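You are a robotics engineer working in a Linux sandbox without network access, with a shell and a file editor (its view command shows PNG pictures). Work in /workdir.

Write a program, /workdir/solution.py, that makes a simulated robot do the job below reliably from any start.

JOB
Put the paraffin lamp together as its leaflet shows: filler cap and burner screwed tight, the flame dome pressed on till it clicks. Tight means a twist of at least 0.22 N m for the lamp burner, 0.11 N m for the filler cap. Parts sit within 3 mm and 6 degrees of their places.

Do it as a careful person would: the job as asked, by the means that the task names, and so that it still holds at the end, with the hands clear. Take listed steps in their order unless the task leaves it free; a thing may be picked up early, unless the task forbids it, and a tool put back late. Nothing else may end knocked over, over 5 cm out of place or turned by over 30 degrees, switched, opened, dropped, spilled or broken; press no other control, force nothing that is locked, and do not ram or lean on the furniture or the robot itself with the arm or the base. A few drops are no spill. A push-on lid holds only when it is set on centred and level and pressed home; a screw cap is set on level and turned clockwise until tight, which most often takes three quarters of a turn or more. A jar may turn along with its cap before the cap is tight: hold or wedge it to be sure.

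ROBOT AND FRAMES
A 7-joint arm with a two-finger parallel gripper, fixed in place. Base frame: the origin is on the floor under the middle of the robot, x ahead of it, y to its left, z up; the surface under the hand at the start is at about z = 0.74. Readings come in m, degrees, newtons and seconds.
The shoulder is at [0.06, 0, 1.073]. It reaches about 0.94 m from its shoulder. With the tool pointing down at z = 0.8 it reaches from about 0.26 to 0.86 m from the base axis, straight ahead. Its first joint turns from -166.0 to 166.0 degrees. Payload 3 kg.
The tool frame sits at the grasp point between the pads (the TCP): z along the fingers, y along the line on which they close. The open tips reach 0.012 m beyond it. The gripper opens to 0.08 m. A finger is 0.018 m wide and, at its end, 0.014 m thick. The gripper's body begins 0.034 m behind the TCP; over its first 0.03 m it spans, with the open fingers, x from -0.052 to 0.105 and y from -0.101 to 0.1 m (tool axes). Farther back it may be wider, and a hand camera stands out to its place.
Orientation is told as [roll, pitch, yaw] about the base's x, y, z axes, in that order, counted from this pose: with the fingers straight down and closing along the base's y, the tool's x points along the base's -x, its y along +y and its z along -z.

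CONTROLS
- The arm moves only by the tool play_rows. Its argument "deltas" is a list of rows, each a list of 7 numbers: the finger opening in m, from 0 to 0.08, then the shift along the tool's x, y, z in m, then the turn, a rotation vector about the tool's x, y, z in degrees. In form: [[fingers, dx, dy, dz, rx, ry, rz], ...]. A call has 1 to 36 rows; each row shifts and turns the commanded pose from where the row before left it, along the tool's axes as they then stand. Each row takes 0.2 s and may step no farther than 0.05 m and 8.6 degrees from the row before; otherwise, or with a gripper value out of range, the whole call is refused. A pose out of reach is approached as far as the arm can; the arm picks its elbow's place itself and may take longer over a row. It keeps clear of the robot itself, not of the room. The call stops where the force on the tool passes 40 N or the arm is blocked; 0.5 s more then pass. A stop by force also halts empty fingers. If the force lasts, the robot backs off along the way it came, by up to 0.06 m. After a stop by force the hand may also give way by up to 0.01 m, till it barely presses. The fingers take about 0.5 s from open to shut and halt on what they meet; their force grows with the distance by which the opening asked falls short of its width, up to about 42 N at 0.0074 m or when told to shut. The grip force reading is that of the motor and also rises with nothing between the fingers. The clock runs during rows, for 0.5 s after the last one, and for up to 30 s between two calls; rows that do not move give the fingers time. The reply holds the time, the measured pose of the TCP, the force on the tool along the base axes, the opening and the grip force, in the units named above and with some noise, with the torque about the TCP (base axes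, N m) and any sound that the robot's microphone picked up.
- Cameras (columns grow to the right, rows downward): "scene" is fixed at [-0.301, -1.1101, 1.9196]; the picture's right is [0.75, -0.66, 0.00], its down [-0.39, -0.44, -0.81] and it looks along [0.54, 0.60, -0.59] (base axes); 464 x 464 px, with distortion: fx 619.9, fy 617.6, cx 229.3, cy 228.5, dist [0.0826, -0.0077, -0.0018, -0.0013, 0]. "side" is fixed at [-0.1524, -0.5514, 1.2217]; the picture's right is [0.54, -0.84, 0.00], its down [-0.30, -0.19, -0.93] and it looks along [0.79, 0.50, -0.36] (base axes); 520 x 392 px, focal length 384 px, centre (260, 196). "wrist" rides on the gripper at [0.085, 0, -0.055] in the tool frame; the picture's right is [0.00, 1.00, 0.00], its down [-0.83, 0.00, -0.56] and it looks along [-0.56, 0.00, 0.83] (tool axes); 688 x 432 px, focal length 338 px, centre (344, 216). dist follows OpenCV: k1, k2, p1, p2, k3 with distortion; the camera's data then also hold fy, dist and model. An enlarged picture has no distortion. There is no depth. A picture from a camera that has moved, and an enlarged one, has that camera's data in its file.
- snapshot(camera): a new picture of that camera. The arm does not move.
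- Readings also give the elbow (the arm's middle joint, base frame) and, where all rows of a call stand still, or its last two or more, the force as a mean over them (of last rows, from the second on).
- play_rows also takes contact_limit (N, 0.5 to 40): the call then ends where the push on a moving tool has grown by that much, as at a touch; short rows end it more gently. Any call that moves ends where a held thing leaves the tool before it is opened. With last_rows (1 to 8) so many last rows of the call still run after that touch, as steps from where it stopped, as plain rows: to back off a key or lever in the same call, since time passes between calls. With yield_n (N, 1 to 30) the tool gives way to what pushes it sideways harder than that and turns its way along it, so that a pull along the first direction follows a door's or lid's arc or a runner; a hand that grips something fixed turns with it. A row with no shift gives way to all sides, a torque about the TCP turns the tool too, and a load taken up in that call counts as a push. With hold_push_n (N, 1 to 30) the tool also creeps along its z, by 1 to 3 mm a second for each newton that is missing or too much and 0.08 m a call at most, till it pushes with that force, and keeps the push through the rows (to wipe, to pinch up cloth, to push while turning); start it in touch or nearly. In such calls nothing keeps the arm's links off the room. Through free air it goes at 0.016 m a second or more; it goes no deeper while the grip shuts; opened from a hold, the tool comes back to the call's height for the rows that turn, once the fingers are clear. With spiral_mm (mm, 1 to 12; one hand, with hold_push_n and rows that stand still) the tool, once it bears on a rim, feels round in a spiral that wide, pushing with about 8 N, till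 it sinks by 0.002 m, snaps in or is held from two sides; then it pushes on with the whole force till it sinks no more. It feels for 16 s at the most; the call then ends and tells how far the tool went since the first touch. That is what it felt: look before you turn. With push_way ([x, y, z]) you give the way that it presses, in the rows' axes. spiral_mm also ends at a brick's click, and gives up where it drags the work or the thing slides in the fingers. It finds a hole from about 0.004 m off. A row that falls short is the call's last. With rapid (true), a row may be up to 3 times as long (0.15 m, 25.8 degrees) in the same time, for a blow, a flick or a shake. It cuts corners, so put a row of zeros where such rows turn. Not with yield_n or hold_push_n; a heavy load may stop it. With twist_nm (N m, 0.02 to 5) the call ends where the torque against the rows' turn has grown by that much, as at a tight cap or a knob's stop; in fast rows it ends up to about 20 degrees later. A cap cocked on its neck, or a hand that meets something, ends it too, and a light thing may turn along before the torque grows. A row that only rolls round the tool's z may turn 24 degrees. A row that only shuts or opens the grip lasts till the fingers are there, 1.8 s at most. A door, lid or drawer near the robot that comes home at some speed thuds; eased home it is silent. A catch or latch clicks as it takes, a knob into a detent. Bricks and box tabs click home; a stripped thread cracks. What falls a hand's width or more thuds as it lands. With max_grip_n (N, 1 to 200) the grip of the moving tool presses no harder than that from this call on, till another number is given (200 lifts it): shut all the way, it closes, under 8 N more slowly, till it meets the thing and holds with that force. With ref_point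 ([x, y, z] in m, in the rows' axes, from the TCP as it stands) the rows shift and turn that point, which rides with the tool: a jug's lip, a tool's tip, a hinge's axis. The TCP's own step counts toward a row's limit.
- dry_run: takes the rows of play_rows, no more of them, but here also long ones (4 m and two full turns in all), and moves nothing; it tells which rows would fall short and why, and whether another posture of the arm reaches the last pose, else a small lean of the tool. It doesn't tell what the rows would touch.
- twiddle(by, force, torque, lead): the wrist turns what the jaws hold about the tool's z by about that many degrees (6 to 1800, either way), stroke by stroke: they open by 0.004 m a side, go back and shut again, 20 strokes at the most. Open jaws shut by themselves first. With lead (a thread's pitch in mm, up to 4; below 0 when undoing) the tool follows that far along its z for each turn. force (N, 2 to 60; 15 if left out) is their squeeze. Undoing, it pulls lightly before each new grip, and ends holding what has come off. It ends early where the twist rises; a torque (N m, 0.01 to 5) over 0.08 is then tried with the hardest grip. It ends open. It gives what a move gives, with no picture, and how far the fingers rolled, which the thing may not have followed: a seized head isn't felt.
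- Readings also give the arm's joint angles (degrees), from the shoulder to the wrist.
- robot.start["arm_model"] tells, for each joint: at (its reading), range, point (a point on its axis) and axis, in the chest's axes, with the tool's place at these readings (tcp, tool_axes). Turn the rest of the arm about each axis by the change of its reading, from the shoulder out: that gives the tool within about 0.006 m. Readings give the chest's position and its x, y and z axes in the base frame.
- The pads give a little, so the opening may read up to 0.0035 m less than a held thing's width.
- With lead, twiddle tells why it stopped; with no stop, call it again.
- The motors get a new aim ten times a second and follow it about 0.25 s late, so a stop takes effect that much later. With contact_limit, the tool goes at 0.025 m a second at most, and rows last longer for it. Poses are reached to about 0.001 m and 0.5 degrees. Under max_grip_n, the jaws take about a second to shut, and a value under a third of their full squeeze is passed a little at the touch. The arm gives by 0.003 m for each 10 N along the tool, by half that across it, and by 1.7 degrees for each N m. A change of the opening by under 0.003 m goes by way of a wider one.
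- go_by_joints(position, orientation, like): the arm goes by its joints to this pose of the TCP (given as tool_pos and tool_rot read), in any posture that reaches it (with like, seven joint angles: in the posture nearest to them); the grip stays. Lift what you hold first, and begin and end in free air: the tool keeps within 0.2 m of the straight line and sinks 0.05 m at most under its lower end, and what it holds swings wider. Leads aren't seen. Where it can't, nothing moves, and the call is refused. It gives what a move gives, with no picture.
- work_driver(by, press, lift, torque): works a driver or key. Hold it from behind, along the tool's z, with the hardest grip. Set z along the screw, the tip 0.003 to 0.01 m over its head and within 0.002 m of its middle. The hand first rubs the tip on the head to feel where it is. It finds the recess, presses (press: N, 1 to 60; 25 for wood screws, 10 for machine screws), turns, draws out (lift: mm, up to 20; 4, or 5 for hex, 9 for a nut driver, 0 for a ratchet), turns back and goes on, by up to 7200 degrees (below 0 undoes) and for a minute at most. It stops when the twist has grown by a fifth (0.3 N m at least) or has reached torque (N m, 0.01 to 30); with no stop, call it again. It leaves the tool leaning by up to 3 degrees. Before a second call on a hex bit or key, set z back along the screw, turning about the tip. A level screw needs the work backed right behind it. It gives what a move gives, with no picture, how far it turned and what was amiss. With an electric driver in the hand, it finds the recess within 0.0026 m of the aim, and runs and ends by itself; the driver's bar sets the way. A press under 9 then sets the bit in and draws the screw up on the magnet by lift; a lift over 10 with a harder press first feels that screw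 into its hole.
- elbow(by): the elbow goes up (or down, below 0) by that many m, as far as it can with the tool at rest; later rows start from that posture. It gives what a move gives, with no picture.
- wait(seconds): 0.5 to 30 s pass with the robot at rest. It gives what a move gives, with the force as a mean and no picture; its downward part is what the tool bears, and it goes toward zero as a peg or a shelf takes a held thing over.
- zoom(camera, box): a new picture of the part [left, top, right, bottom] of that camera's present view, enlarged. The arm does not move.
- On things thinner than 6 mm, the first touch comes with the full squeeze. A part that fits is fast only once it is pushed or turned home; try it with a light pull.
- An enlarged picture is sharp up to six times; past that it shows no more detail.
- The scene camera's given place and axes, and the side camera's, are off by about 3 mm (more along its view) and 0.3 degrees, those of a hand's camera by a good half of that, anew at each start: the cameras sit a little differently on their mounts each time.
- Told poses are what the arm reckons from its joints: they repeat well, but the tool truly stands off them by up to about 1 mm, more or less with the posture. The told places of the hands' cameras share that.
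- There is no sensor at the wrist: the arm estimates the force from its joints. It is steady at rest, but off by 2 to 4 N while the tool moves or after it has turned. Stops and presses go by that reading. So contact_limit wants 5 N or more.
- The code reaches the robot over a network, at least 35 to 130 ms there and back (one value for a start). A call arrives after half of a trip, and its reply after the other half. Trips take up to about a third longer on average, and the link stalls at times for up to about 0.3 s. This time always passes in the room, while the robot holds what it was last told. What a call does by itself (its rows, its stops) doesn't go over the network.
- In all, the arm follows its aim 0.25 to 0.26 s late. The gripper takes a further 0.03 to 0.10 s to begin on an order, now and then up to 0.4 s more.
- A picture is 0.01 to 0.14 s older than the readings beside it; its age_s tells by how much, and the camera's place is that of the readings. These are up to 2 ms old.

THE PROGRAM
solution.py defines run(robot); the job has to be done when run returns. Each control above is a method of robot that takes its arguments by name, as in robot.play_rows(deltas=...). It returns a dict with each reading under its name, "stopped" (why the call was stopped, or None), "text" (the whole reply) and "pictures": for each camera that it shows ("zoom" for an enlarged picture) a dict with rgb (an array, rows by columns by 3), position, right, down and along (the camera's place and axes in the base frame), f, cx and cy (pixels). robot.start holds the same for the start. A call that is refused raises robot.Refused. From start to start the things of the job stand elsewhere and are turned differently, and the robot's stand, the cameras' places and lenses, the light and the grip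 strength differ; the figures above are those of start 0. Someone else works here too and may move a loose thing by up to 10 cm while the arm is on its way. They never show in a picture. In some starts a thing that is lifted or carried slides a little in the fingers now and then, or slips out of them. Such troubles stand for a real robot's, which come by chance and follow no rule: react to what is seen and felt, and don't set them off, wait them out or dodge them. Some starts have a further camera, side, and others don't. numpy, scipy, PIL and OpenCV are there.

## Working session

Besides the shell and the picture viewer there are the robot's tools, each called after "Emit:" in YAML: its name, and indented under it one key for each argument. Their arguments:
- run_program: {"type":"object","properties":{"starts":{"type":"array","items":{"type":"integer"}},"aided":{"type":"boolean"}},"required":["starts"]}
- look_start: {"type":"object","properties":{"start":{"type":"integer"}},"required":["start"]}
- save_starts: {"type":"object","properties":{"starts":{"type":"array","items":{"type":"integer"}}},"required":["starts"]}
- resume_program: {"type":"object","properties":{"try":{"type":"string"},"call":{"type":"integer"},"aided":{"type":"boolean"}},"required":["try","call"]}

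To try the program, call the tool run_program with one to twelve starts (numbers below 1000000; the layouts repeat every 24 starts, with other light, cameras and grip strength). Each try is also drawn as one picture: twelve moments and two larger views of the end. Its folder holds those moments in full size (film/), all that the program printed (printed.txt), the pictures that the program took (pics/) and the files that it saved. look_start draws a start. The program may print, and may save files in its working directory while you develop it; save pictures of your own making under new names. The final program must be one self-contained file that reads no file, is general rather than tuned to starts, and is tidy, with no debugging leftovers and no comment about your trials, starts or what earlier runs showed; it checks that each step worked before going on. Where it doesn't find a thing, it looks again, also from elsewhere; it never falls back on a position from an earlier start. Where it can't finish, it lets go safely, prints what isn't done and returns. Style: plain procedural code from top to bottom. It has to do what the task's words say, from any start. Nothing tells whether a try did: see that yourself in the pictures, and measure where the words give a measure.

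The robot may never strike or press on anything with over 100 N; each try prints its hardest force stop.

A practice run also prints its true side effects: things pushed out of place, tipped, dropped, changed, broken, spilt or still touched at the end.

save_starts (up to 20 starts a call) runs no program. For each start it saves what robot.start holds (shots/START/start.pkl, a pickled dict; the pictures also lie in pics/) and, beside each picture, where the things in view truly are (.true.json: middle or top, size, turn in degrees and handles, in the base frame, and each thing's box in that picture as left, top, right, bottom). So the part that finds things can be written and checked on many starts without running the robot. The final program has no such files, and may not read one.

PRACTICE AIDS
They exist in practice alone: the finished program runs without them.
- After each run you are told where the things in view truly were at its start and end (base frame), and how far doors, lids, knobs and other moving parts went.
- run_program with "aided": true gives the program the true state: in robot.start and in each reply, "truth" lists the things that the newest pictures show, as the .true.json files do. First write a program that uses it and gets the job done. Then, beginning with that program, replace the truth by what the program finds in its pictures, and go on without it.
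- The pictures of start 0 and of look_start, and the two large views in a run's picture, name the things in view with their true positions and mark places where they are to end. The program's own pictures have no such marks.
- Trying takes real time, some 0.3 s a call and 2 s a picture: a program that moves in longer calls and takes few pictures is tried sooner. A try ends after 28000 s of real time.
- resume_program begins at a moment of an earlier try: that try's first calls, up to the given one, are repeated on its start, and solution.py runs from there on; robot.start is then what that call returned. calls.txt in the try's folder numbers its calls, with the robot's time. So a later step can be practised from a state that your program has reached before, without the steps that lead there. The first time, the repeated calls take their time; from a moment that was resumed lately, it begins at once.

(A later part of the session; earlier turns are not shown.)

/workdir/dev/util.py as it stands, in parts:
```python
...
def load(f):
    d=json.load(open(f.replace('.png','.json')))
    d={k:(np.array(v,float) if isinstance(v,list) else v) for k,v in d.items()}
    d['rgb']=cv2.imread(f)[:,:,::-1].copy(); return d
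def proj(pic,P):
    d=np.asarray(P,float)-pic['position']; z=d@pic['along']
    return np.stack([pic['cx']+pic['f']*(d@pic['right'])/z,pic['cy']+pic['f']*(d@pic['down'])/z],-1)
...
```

View /workdir/tmp/a.png

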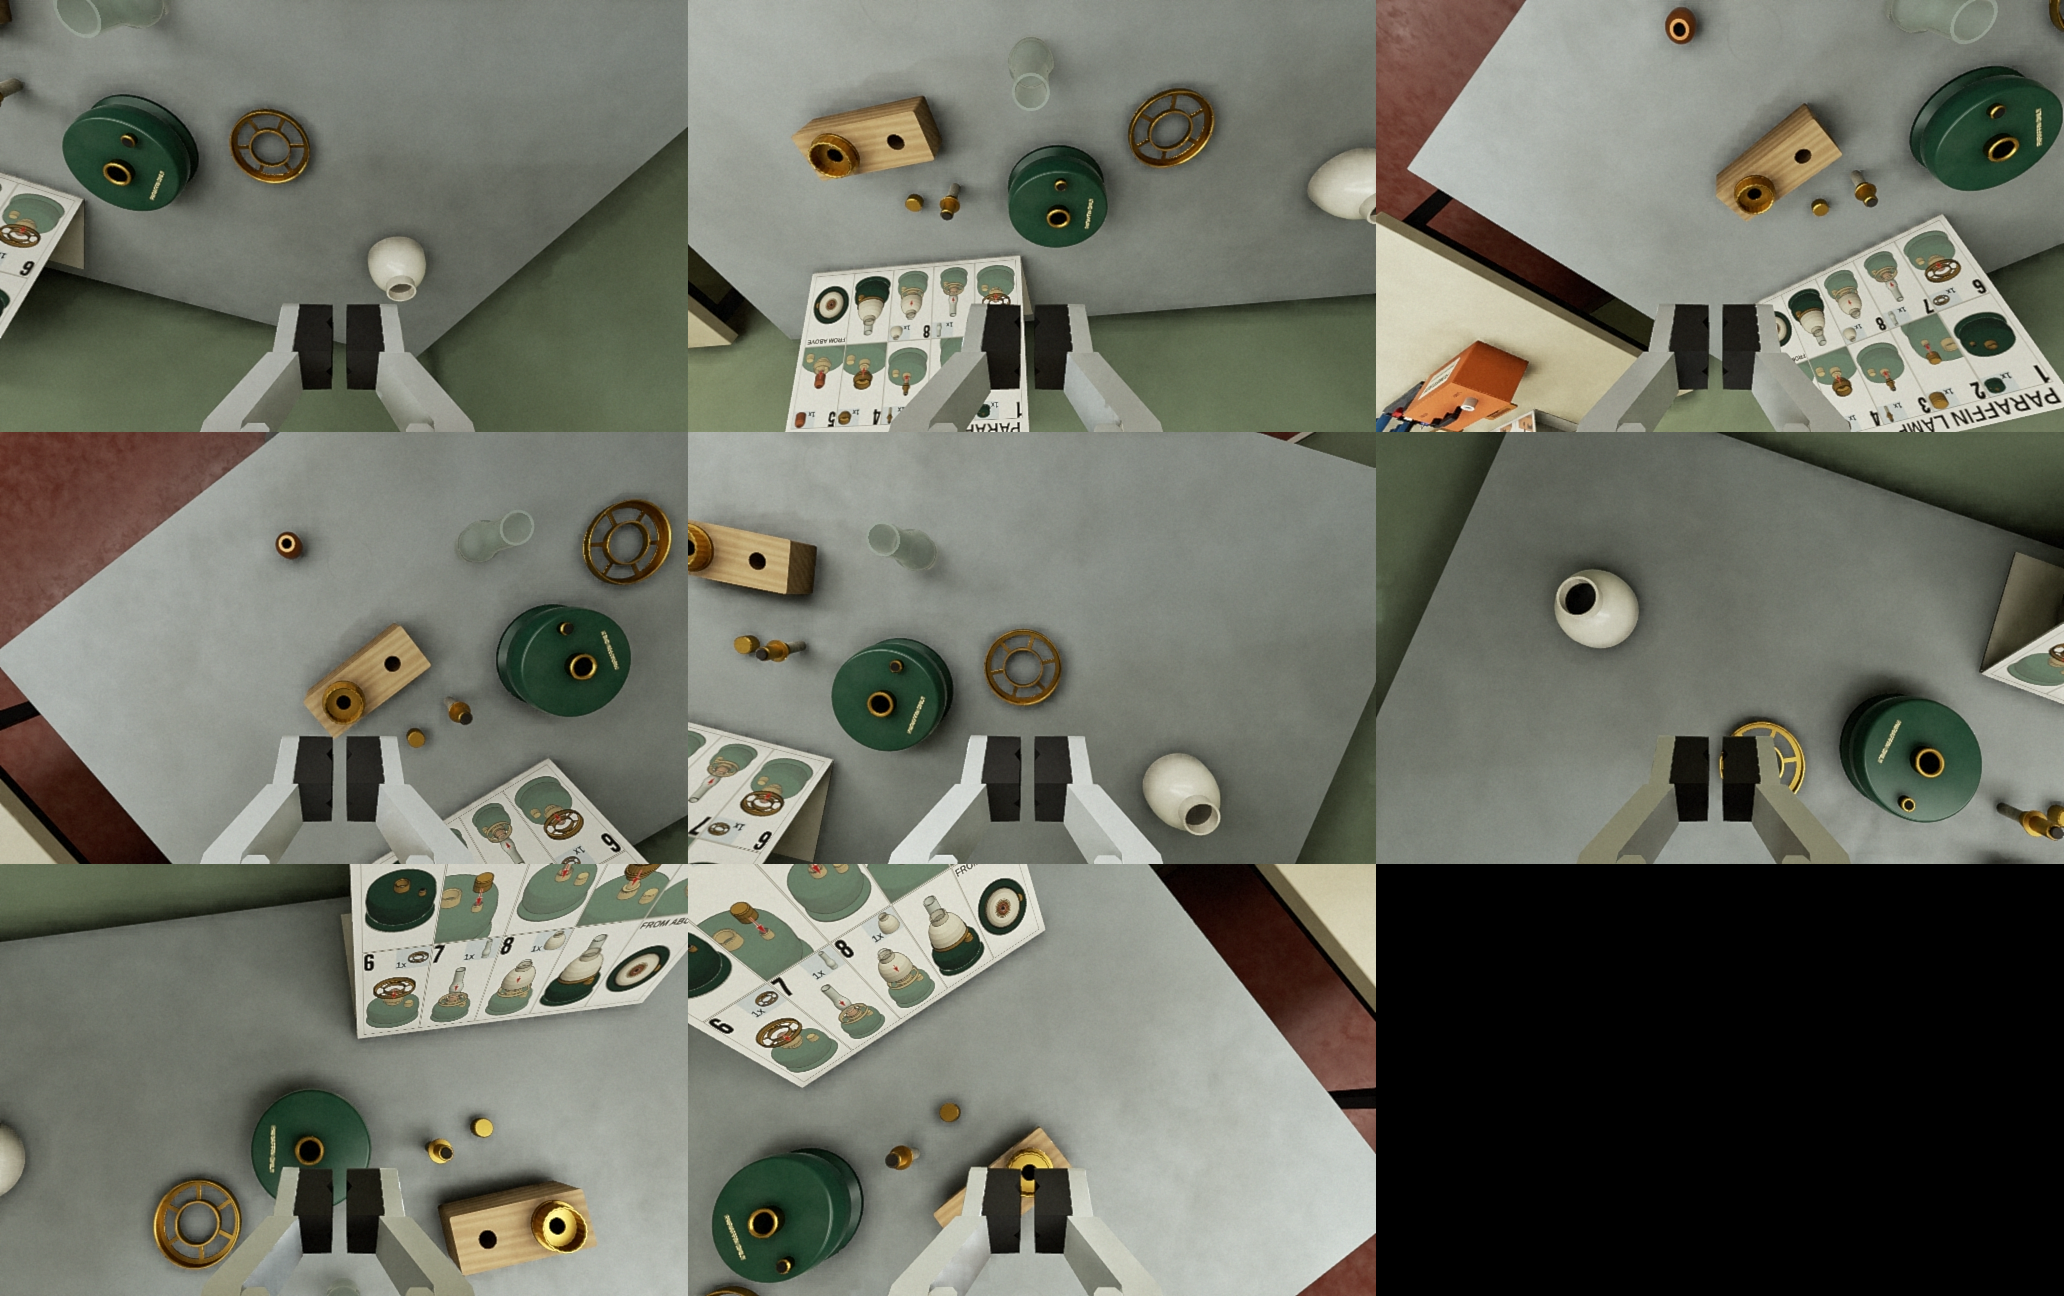

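```bash
cd /workdir; cat > tmp/sv2.py <<'E'
import pickle,sys,cv2,numpy as np
k=int(sys.argv[1]); ims=[]
for s in range(12):
    T,log=pickle.load(open(f'/workdir/runs/011_start{s}/survey.pkl','rb'))
    ims.append(cv2.resize(log[k][0]['rgb'][:,:,::-1],None,fx=.75,fy=.75,interpolation=cv2.INTER_AREA))
    print(s,' '.join(f"{n.split()[-1]}({v['centre'][0]:.2f},{v['centre'][1]:.2f})" for n,v in T.items()), T.get('lamp leaflet',{}).get('yaw'))
M=np.vstack([np.hstack(ims[i*4:i*4+4]) for i in range(3)])
cv2.imwrite('/workdir/tmp/a.png',M)
E
python3 tmp/sv2.py 1
```

```text
0 tank(0.83,0.10) tube(0.69,-0.20) ring(0.56,-0.03) chimney(0.91,-0.10) shade(0.60,0.31) cap(0.67,-0.47) burner(0.53,-0.30) dome(0.67,-0.13) holder(0.52,-0.27) None
1 tank(0.66,-0.14) tube(0.77,-0.27) ring(0.65,0.03) chimney(0.76,-0.37) shade(0.69,0.23) cap(0.80,-0.04) burner(0.63,-0.38) dome(0.83,-0.15) holder(0.62,-0.34) None
2 tank(0.67,-0.04) tube(0.64,-0.20) ring(0.58,0.13) chimney(0.46,-0.06) shade(0.71,0.42) cap(0.66,-0.28) burner(0.53,-0.33) dome(0.31,-0.27) holder(0.53,-0.29) leaflet(0.90,-0.34) -91.0
3 tank(0.62,-0.14) tube(0.68,-0.29) ring(0.57,0.10) chimney(0.73,0.03) shade(0.70,0.30) cap(0.71,-0.39) burner(0.50,-0.41) dome(0.79,-0.06) holder(0.47,-0.38) None
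4 tank(0.72,-0.30) tube(0.75,-0.51) ring(0.49,-0.13) chimney(0.68,-0.17) shade(0.80,0.06) cap(0.66,-0.51) burner(0.48,-0.45) dome(0.83,-0.13) holder(0.49,-0.41) None
5 tank(0.67,0.03) tube(0.57,-0.26) ring(0.47,0.14) chimney(0.69,0.18) shade(0.74,0.39) cap(0.60,-0.09) burner(0.69,-0.28) dome(0.53,-0.10) holder(0.68,-0.24) leaflet(0.95,-0.13) -87.0
6 tank(0.62,-0.02) tube(0.77,-0.35) ring(0.58,0.23) chimney(0.89,0.03) shade(0.77,0.21) cap(0.59,-0.17) burner(0.68,-0.35) dome(0.92,-0.06) holder(0.68,-0.31) None
7 tank(0.53,-0.10) tube(0.49,-0.52) ring(0.74,-0.14) chimney(0.78,0.05) shade(0.65,0.12) cap(0.41,-0.28) burner(0.69,-0.42) dome(0.84,-0.35) holder(0.70,-0.38) None
8 tank(0.57,-0.00) tube(0.50,-0.40) ring(0.79,0.08) chimney(0.63,0.17) shade(0.69,0.38) cap(0.72,-0.05) burner(0.44,-0.23) dome(0.52,0.14) holder(0.44,-0.19) leaflet(0.76,-0.35) -71.0
9 tank(0.76,-0.20) tube(0.78,-0.52) ring(0.48,-0.08) chimney(0.79,0.01) shade(0.83,0.15) cap(0.85,-0.03) burner(0.66,-0.43) dome(0.61,-0.19) holder(0.66,-0.39) None
10 tank(0.68,-0.15) tube(0.67,-0.45) ring(0.57,0.07) chimney(0.90,0.03) shade(0.62,0.29) cap(0.81,-0.44) burner(0.57,-0.44) dome(0.52,-0.11) holder(0.56,-0.40) None
11 tank(0.78,-0.01) tube(0.69,-0.16) ring(0.54,-0.06) chimney(0.73,0.19) shade(0.78,0.32) cap(0.76,-0.15) burner(0.63,-0.40) dome(0.89,-0.20) holder(0.64,-0.36) None
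```

View /workdir/tmp/a.png

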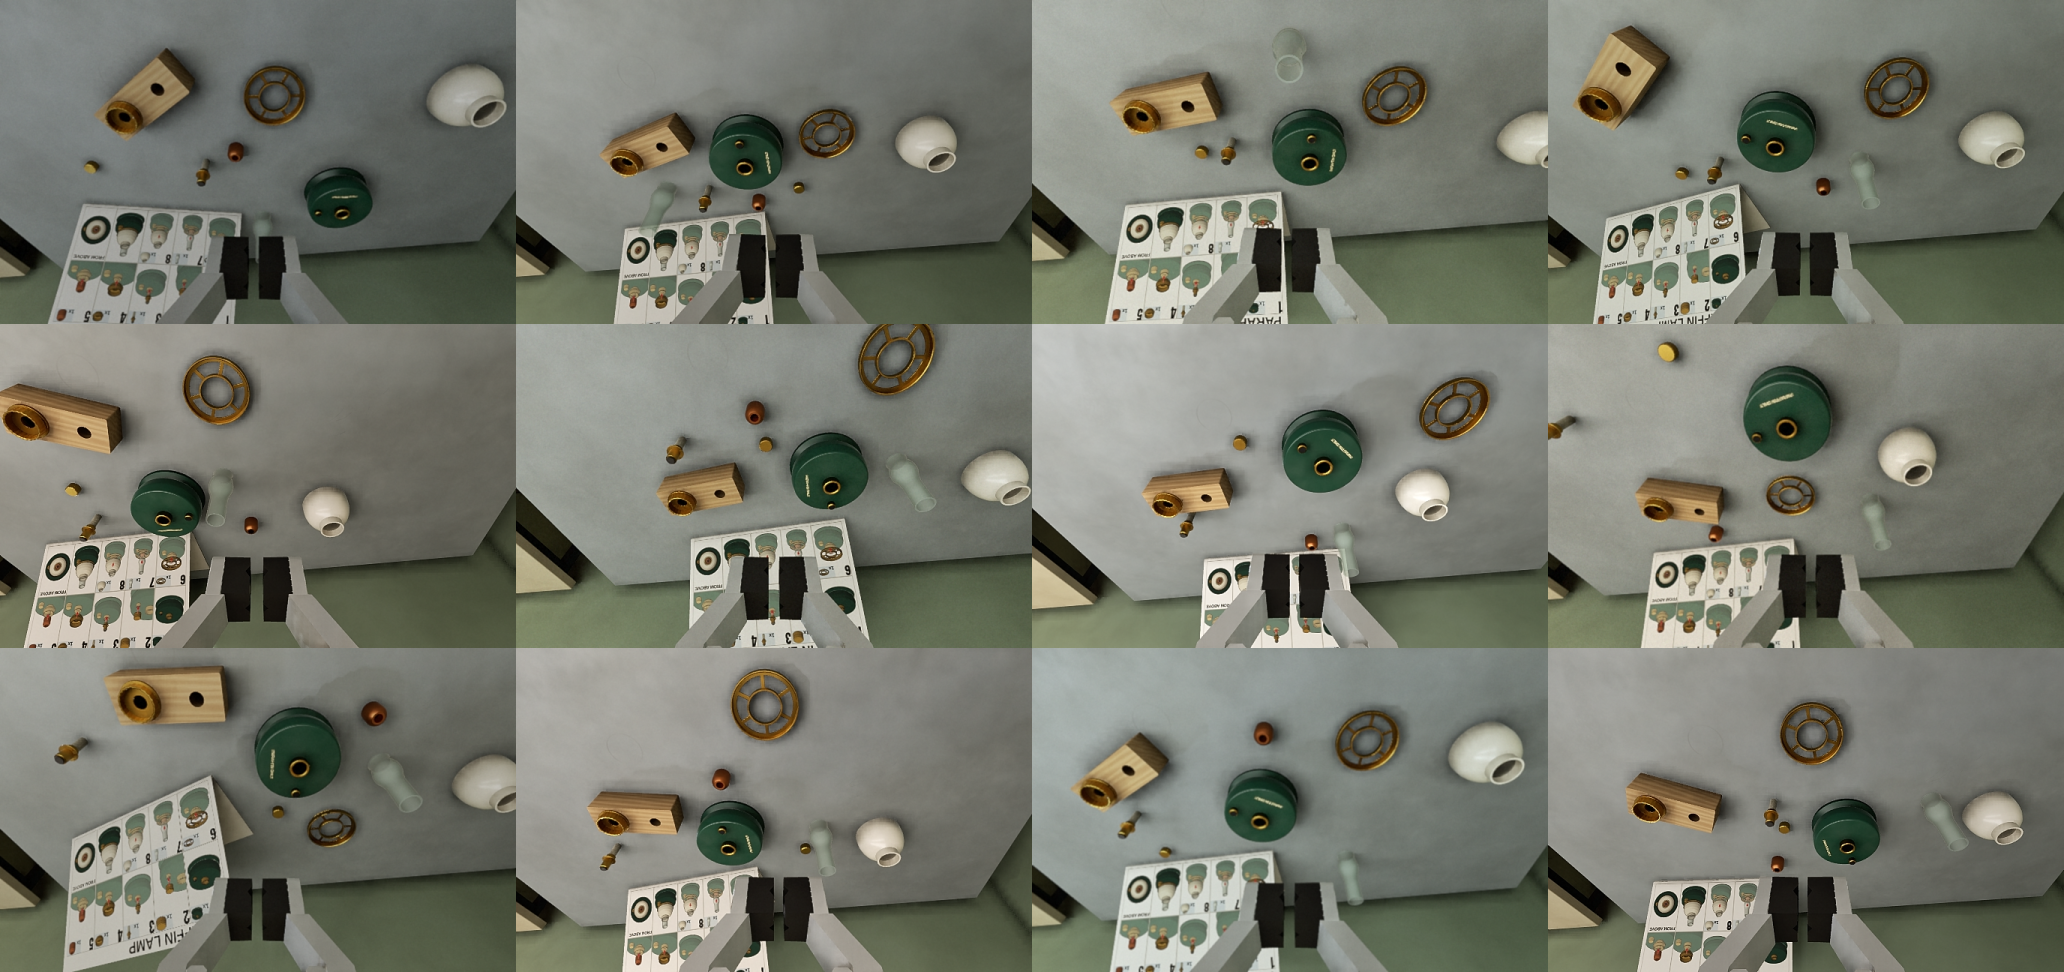

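```bash
cd /workdir; cat > tmp/col.py <<'E'
import pickle,sys,cv2,numpy as np
sys.path.insert(0,'dev'); from util import *
S={'lamp tank':[(40,66)],'filler cap':[(7,12)],'wick tube':[(5,55),(5,45)],'lamp burner':[(20,62)],'flame dome':[(12,18)],'shade ring':[(53,4)],'lamp chimney':[(10,35),(8,70),(8,110)],'lamp shade':[(38,35)],'wooden wick holder':[(8,55)],'table':0}
out={k:[] for k in S}
rng=np.random.default_rng(0)
for s in range(12):
    T,log=pickle.load(open(f'/workdir/runs/011_start{s}/survey.pkl','rb'))
    for pic,_,_ in log:
        im=np.log(cv2.GaussianBlur(pic['rgb'].astype('f'),(0,0),1)+6)
        G=np.stack([rng.uniform(.3,1.0,3000),rng.uniform(-.55,.55,3000),np.full(3000,.74)],1)
        def samp(P):
            u=proj(pic,P); m=(u>0).all(1)&(u<[687,431]).all(1)&~((u[:,1]>295)&(abs(u[:,0]-344)<150))&((P-pic['position'])@pic['along']>0)
            return im[u[m,1].astype(int),u[m,0].astype(int)]
        t=samp(G); ch=lambda v:np.stack([v[:,0]-v[:,1],v[:,2]-v[:,1],v[:,1]],1)
        ref=np.median(ch(t),0)
        out['table'].append(ch(t)-ref)
        for k in S:
            if k=='table': continue
            for r,z in S[k]:
                a=np.linspace(0,6.28,20); P=np.array([*T[k]['centre'][:2],.74])+np.stack([r*np.cos(a),r*np.sin(a),z+0*a],1)/1000
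                out[k].append(ch(samp(P))-ref)
    print(s,ref.round(3))
img=np.full((900,1500,3),255,np.uint8)
cols=[(0,100,0),(0,200,255),(255,0,255),(0,0,255),(0,0,100),(255,128,0),(0,255,0),(200,200,0),(100,100,255),(0,0,0)]
for (k,v),c in list(zip(out.items(),cols)):
    v=np.vstack(v); print(k,len(v),[np.percentile(v[:,i],[5,25,50,75,95]).round(2).tolist() for i in range(3)])
    for p in v[rng.integers(0,len(v),700)]:
        cv2.circle(img,(int(450+p[0]*400),int(100-p[1]*400)),2,c,-1)
        cv2.circle(img,(int(1200+p[0]*1200),int(300-p[2]*300)),2,c,-1) if abs(p[0])<.2 and abs(p[1])<.2 else 0
cv2.imwrite('tmp/a.png',img)
E
python3 tmp/col.py
```

```text
0 [-0.041 -0.031  4.755]
1 [-0.017 -0.065  4.847]
2 [-0.024 -0.074  5.013]
3 [-0.035 -0.086  4.764]
4 [ 0.015 -0.086  4.848]
5 [-0.023 -0.067  4.9  ]
6 [-0.01  -0.044  5.04 ]
7 [-4.000e-03 -8.500e-02  4.921e+00]
8 [-0.006 -0.061  5.106]
9 [ 0.008 -0.06   4.827]
10 [-0.051 -0.049  4.885]
11 [-2.000e-03 -5.300e-02  4.997e+00]
lamp tank 1519 [[-0.63, -0.55, -0.49, -0.43, -0.18], [-0.32, -0.28, -0.26, -0.23, -0.12], [-0.88, -0.73, -0.63, -0.51, -0.17]]
filler cap 1359 [[0.1, 0.24, 0.3, 0.33, 0.36], [-1.3, -1.09, -0.94, -0.77, -0.45], [-0.74, -0.48, -0.27, -0.07, 0.5]]
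wick tube 2247 [[0.2, 0.34, 0.42, 0.47, 0.53], [-1.57, -1.39, -1.25, -1.0, -0.42], [-1.23, -0.95, -0.73, -0.53, -0.23]]
lamp burner 1020 [[0.14, 0.31, 0.41, 0.54, 0.7], [-1.65, -1.4, -1.13, -0.86, -0.55], [-1.58, -0.86, -0.57, -0.18, 0.43]]
flame dome 1489 [[0.38, 0.63, 0.67, 0.7, 1.19], [-0.97, -0.86, -0.77, -0.56, -0.3], [-2.4, -1.25, -1.08, -0.84, -0.14]]
shade ring 1280 [[0.14, 0.28, 0.36, 0.49, 0.6], [-1.6, -1.22, -0.99, -0.7, -0.28], [-1.44, -1.01, -0.73, -0.48, -0.01]]
lamp chimney 3431 [[-0.07, -0.05, -0.05, -0.04, -0.01], [-0.08, -0.06, -0.05, -0.04, -0.02], [-0.17, -0.01, 0.08, 0.15, 0.22]]
lamp shade 983 [[0.04, 0.04, 0.05, 0.06, 0.09], [-0.17, -0.08, -0.04, -0.01, 0.01], [-0.94, 0.24, 0.4, 0.48, 0.56]]
wooden wick holder 1046 [[0.19, 0.22, 0.24, 0.26, 0.29], [-0.4, -0.36, -0.34, -0.31, -0.27], [-0.51, -0.22, -0.07, 0.05, 0.22]]
table 151116 [[-0.2, -0.01, 0.0, 0.01, 0.14], [-0.29, -0.02, 0.0, 0.01, 0.03], [-0.75, -0.13, 0.0, 0.12, 0.33]]
```

View /workdir/tmp/a.png

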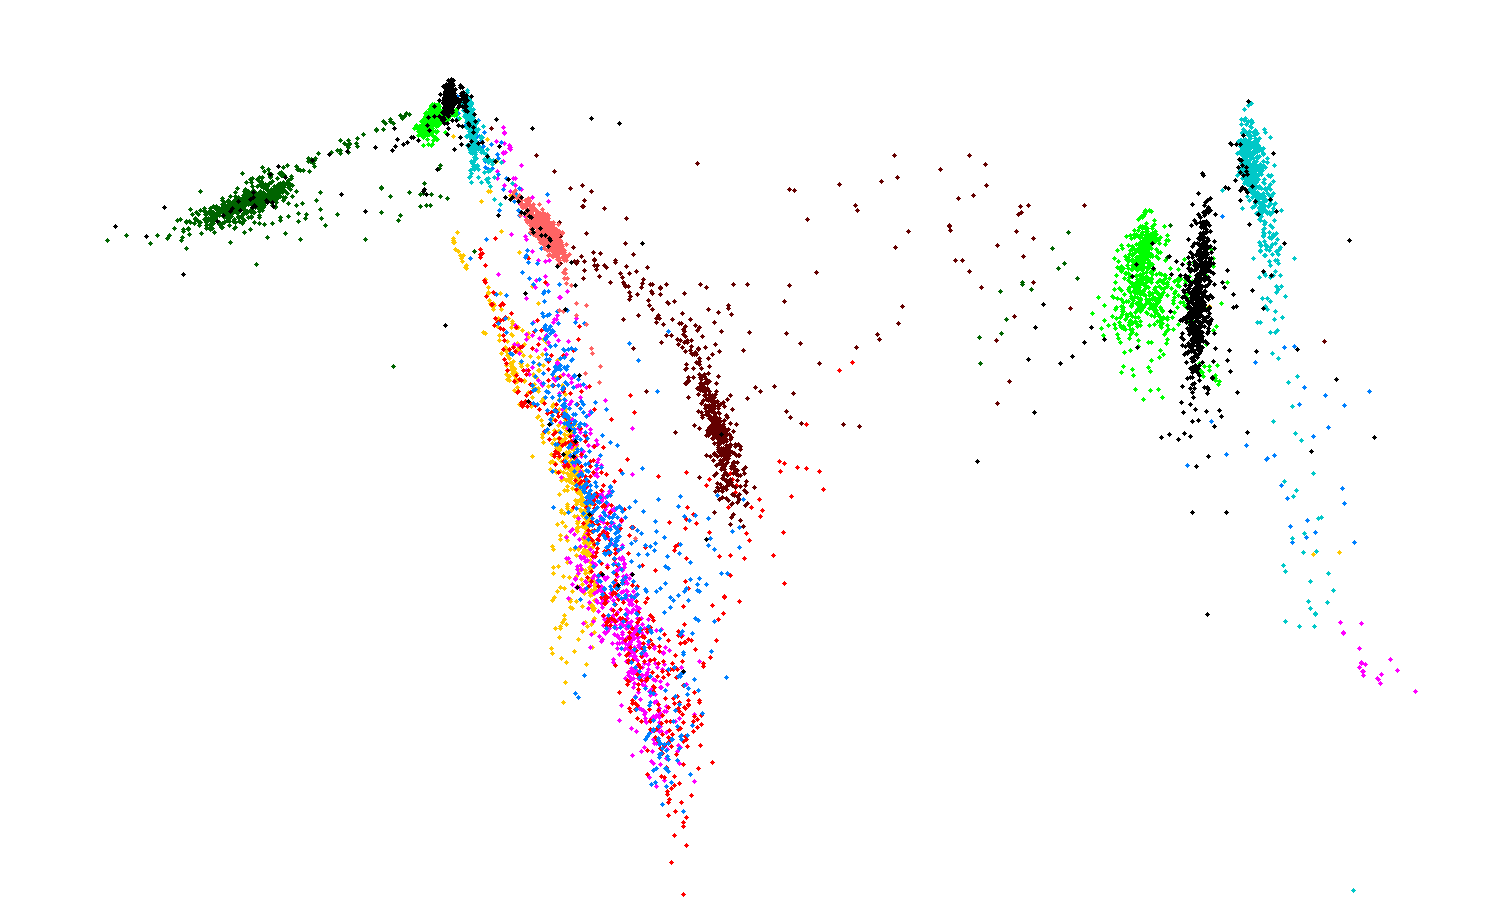

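```bash
cd /workdir; cat > tmp/lf.py <<'E'
import pickle,sys,cv2,numpy as np
sys.path.insert(0,'dev'); from util import *
ims=[]
for s,vs in((8,(1,4,5)),(8,(0,2,7)),(5,(4,5,6))):
  T,log=pickle.load(open(f'/workdir/runs/011_start{s}/survey.pkl','rb'))
  t=T['lamp leaflet']; a=np.radians(t['yaw']); c=np.array([*t['centre'][:2],.74]); ex=np.array([np.cos(a),np.sin(a),0]); ey=np.array([-ex[1],ex[0],0]); print(t)
  row=[]
  for v in vs:
    pic=log[v][0]; im=pic['rgb'][:,:,::-1].copy()
    prof=[(-.0965,0),(0.0,.265),(.0965,0)]
    E=[]
    for sx in(-.21,.21):
        for i in range(2): E.append(((sx,*prof[i]),(sx,*prof[i+1])))
    for p in prof: E.append(((-.21,*p),(.21,*p)))
    for p,q in E:
        L=np.linspace(p,q,40); P=c+L[:,:1]*ex+L[:,1:2]*ey+L[:,2:]*[0,0,1]
        for u in proj(pic,P[(P-pic['position'])@pic['along']>.02]): cv2.circle(im,(int(u[0]),int(u[1])),1,(0,0,255),-1)
    row.append(im)
  ims.append(np.hstack(row))
cv2.imwrite('tmp/a.png',np.vstack(ims))
E
python3 tmp/lf.py
```

```text
{'name': 'lamp leaflet', 'centre': [0.764, -0.346, 0.873], 'size': [0.42, 0.193, 0.265], 'yaw': -71.0, 'tilt': 0, 'foot_top_z': [0.74, 1.005]}
{'name': 'lamp leaflet', 'centre': [0.764, -0.346, 0.873], 'size': [0.42, 0.193, 0.265], 'yaw': -71.0, 'tilt': 0, 'foot_top_z': [0.74, 1.005]}
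{'name': 'lamp leaflet', 'centre': [0.953, -0.129, 0.873], 'size': [0.42, 0.193, 0.265], 'yaw': -87.0, 'tilt': 0, 'foot_top_z': [0.74, 1.005]}
```

View /workdir/tmp/a.png

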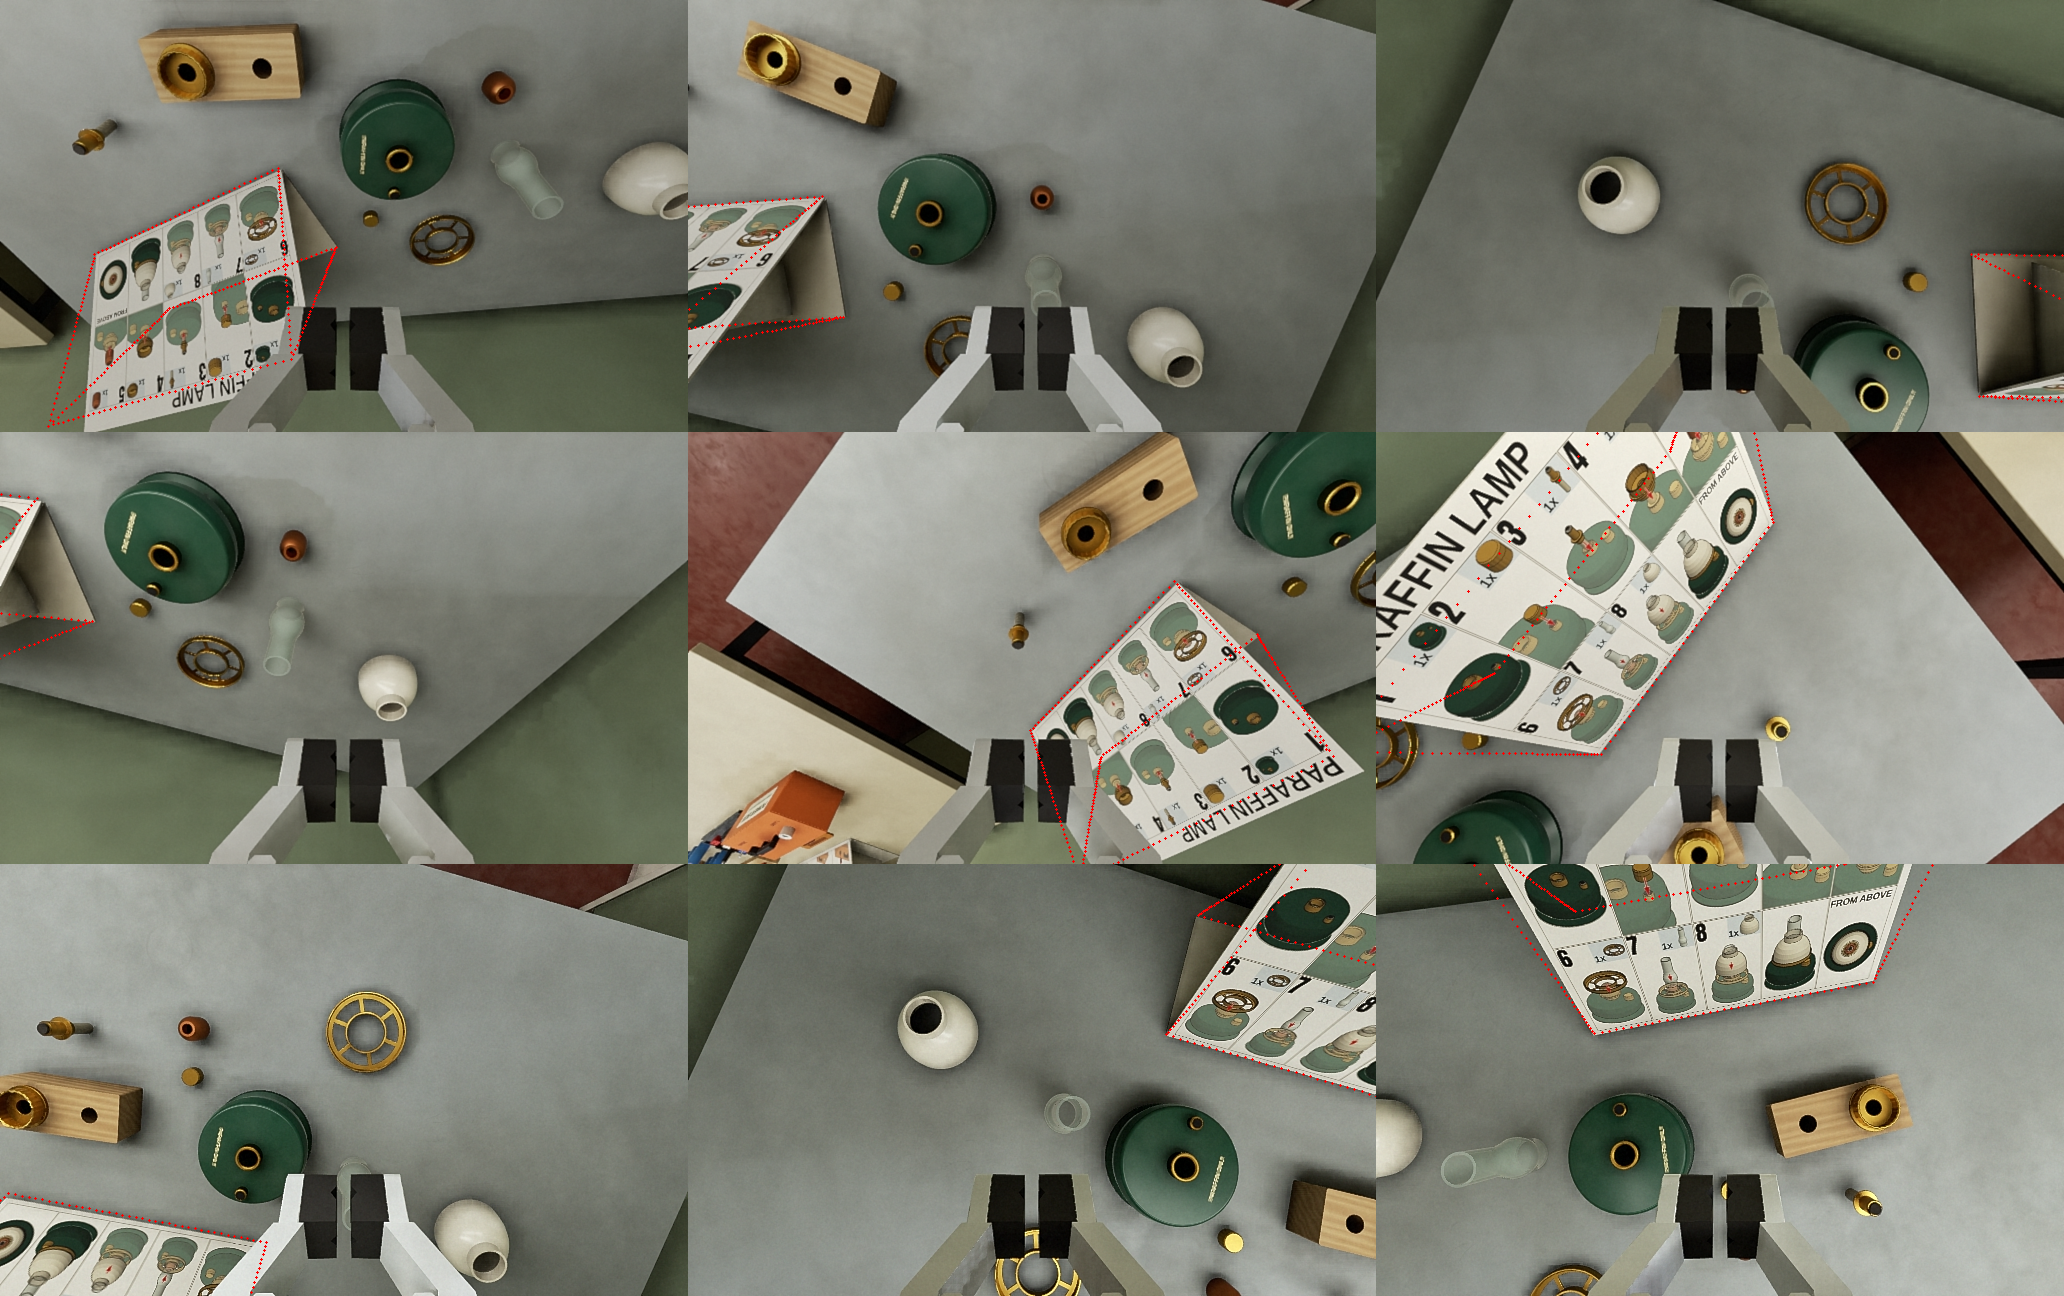

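```bash
cd /workdir
cat > tmp/lf2.py <<'E'
import pickle,sys,cv2,numpy as np
sys.path.insert(0,'dev'); from util import *
ims=[]
for s,vs in((8,(1,2,7)),(2,(1,2,6))):
  T,log=pickle.load(open(f'/workdir/runs/011_start{s}/survey.pkl','rb'))
  t=T['lamp leaflet']; a=np.radians(t['yaw']); c=np.array([*t['centre'][:2],.74]); ex=np.array([np.cos(a),np.sin(a),0]); ey=np.array([-ex[1],ex[0],0])
  row=[]
  for v in vs:
    pic=log[v][0]; im=pic['rgb'][:,:,::-1].copy()
    prof=[(-.0965,0),(0.045,.265),(.0965,0)]
    E=[]
    for sx in(-.21,.21):
        for i in range(2): E.append(((sx,*prof[i]),(sx,*prof[i+1])))
    for p in prof: E.append(((-.21,*p),(.21,*p)))
    for p,q in E:
        L=np.linspace(p,q,40); P=c+L[:,:1]*ex+L[:,1:2]*ey+L[:,2:]*[0,0,1]
        for u in proj(pic,P[(P-pic['position'])@pic['along']>.02]): cv2.circle(im,(int(u[0]),int(u[1])),1,(0,0,255),-1)
    p,R=log[v][1]; w=log[v][2]/2
    for sg in(-1,1):
        for y0,y1,x,z in((0,.014,.009,.012),(0,.016,.009,-.006),(0,.03,.011,-.022),(0,.033,.011,-.037)):
            for u in proj(pic,np.array([p+R@[xx,sg*(w+yy),z] for xx in(-x,x) for yy in(y0,y1)])): cv2.circle(im,(int(u[0]),int(u[1])),2,(255,0,0),-1)
    row.append(im)
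  ims.append(np.hstack(row))
cv2.imwrite('tmp/a.png',np.vstack(ims))
E
python3 tmp/lf2.py
```

```text
(no output)
```

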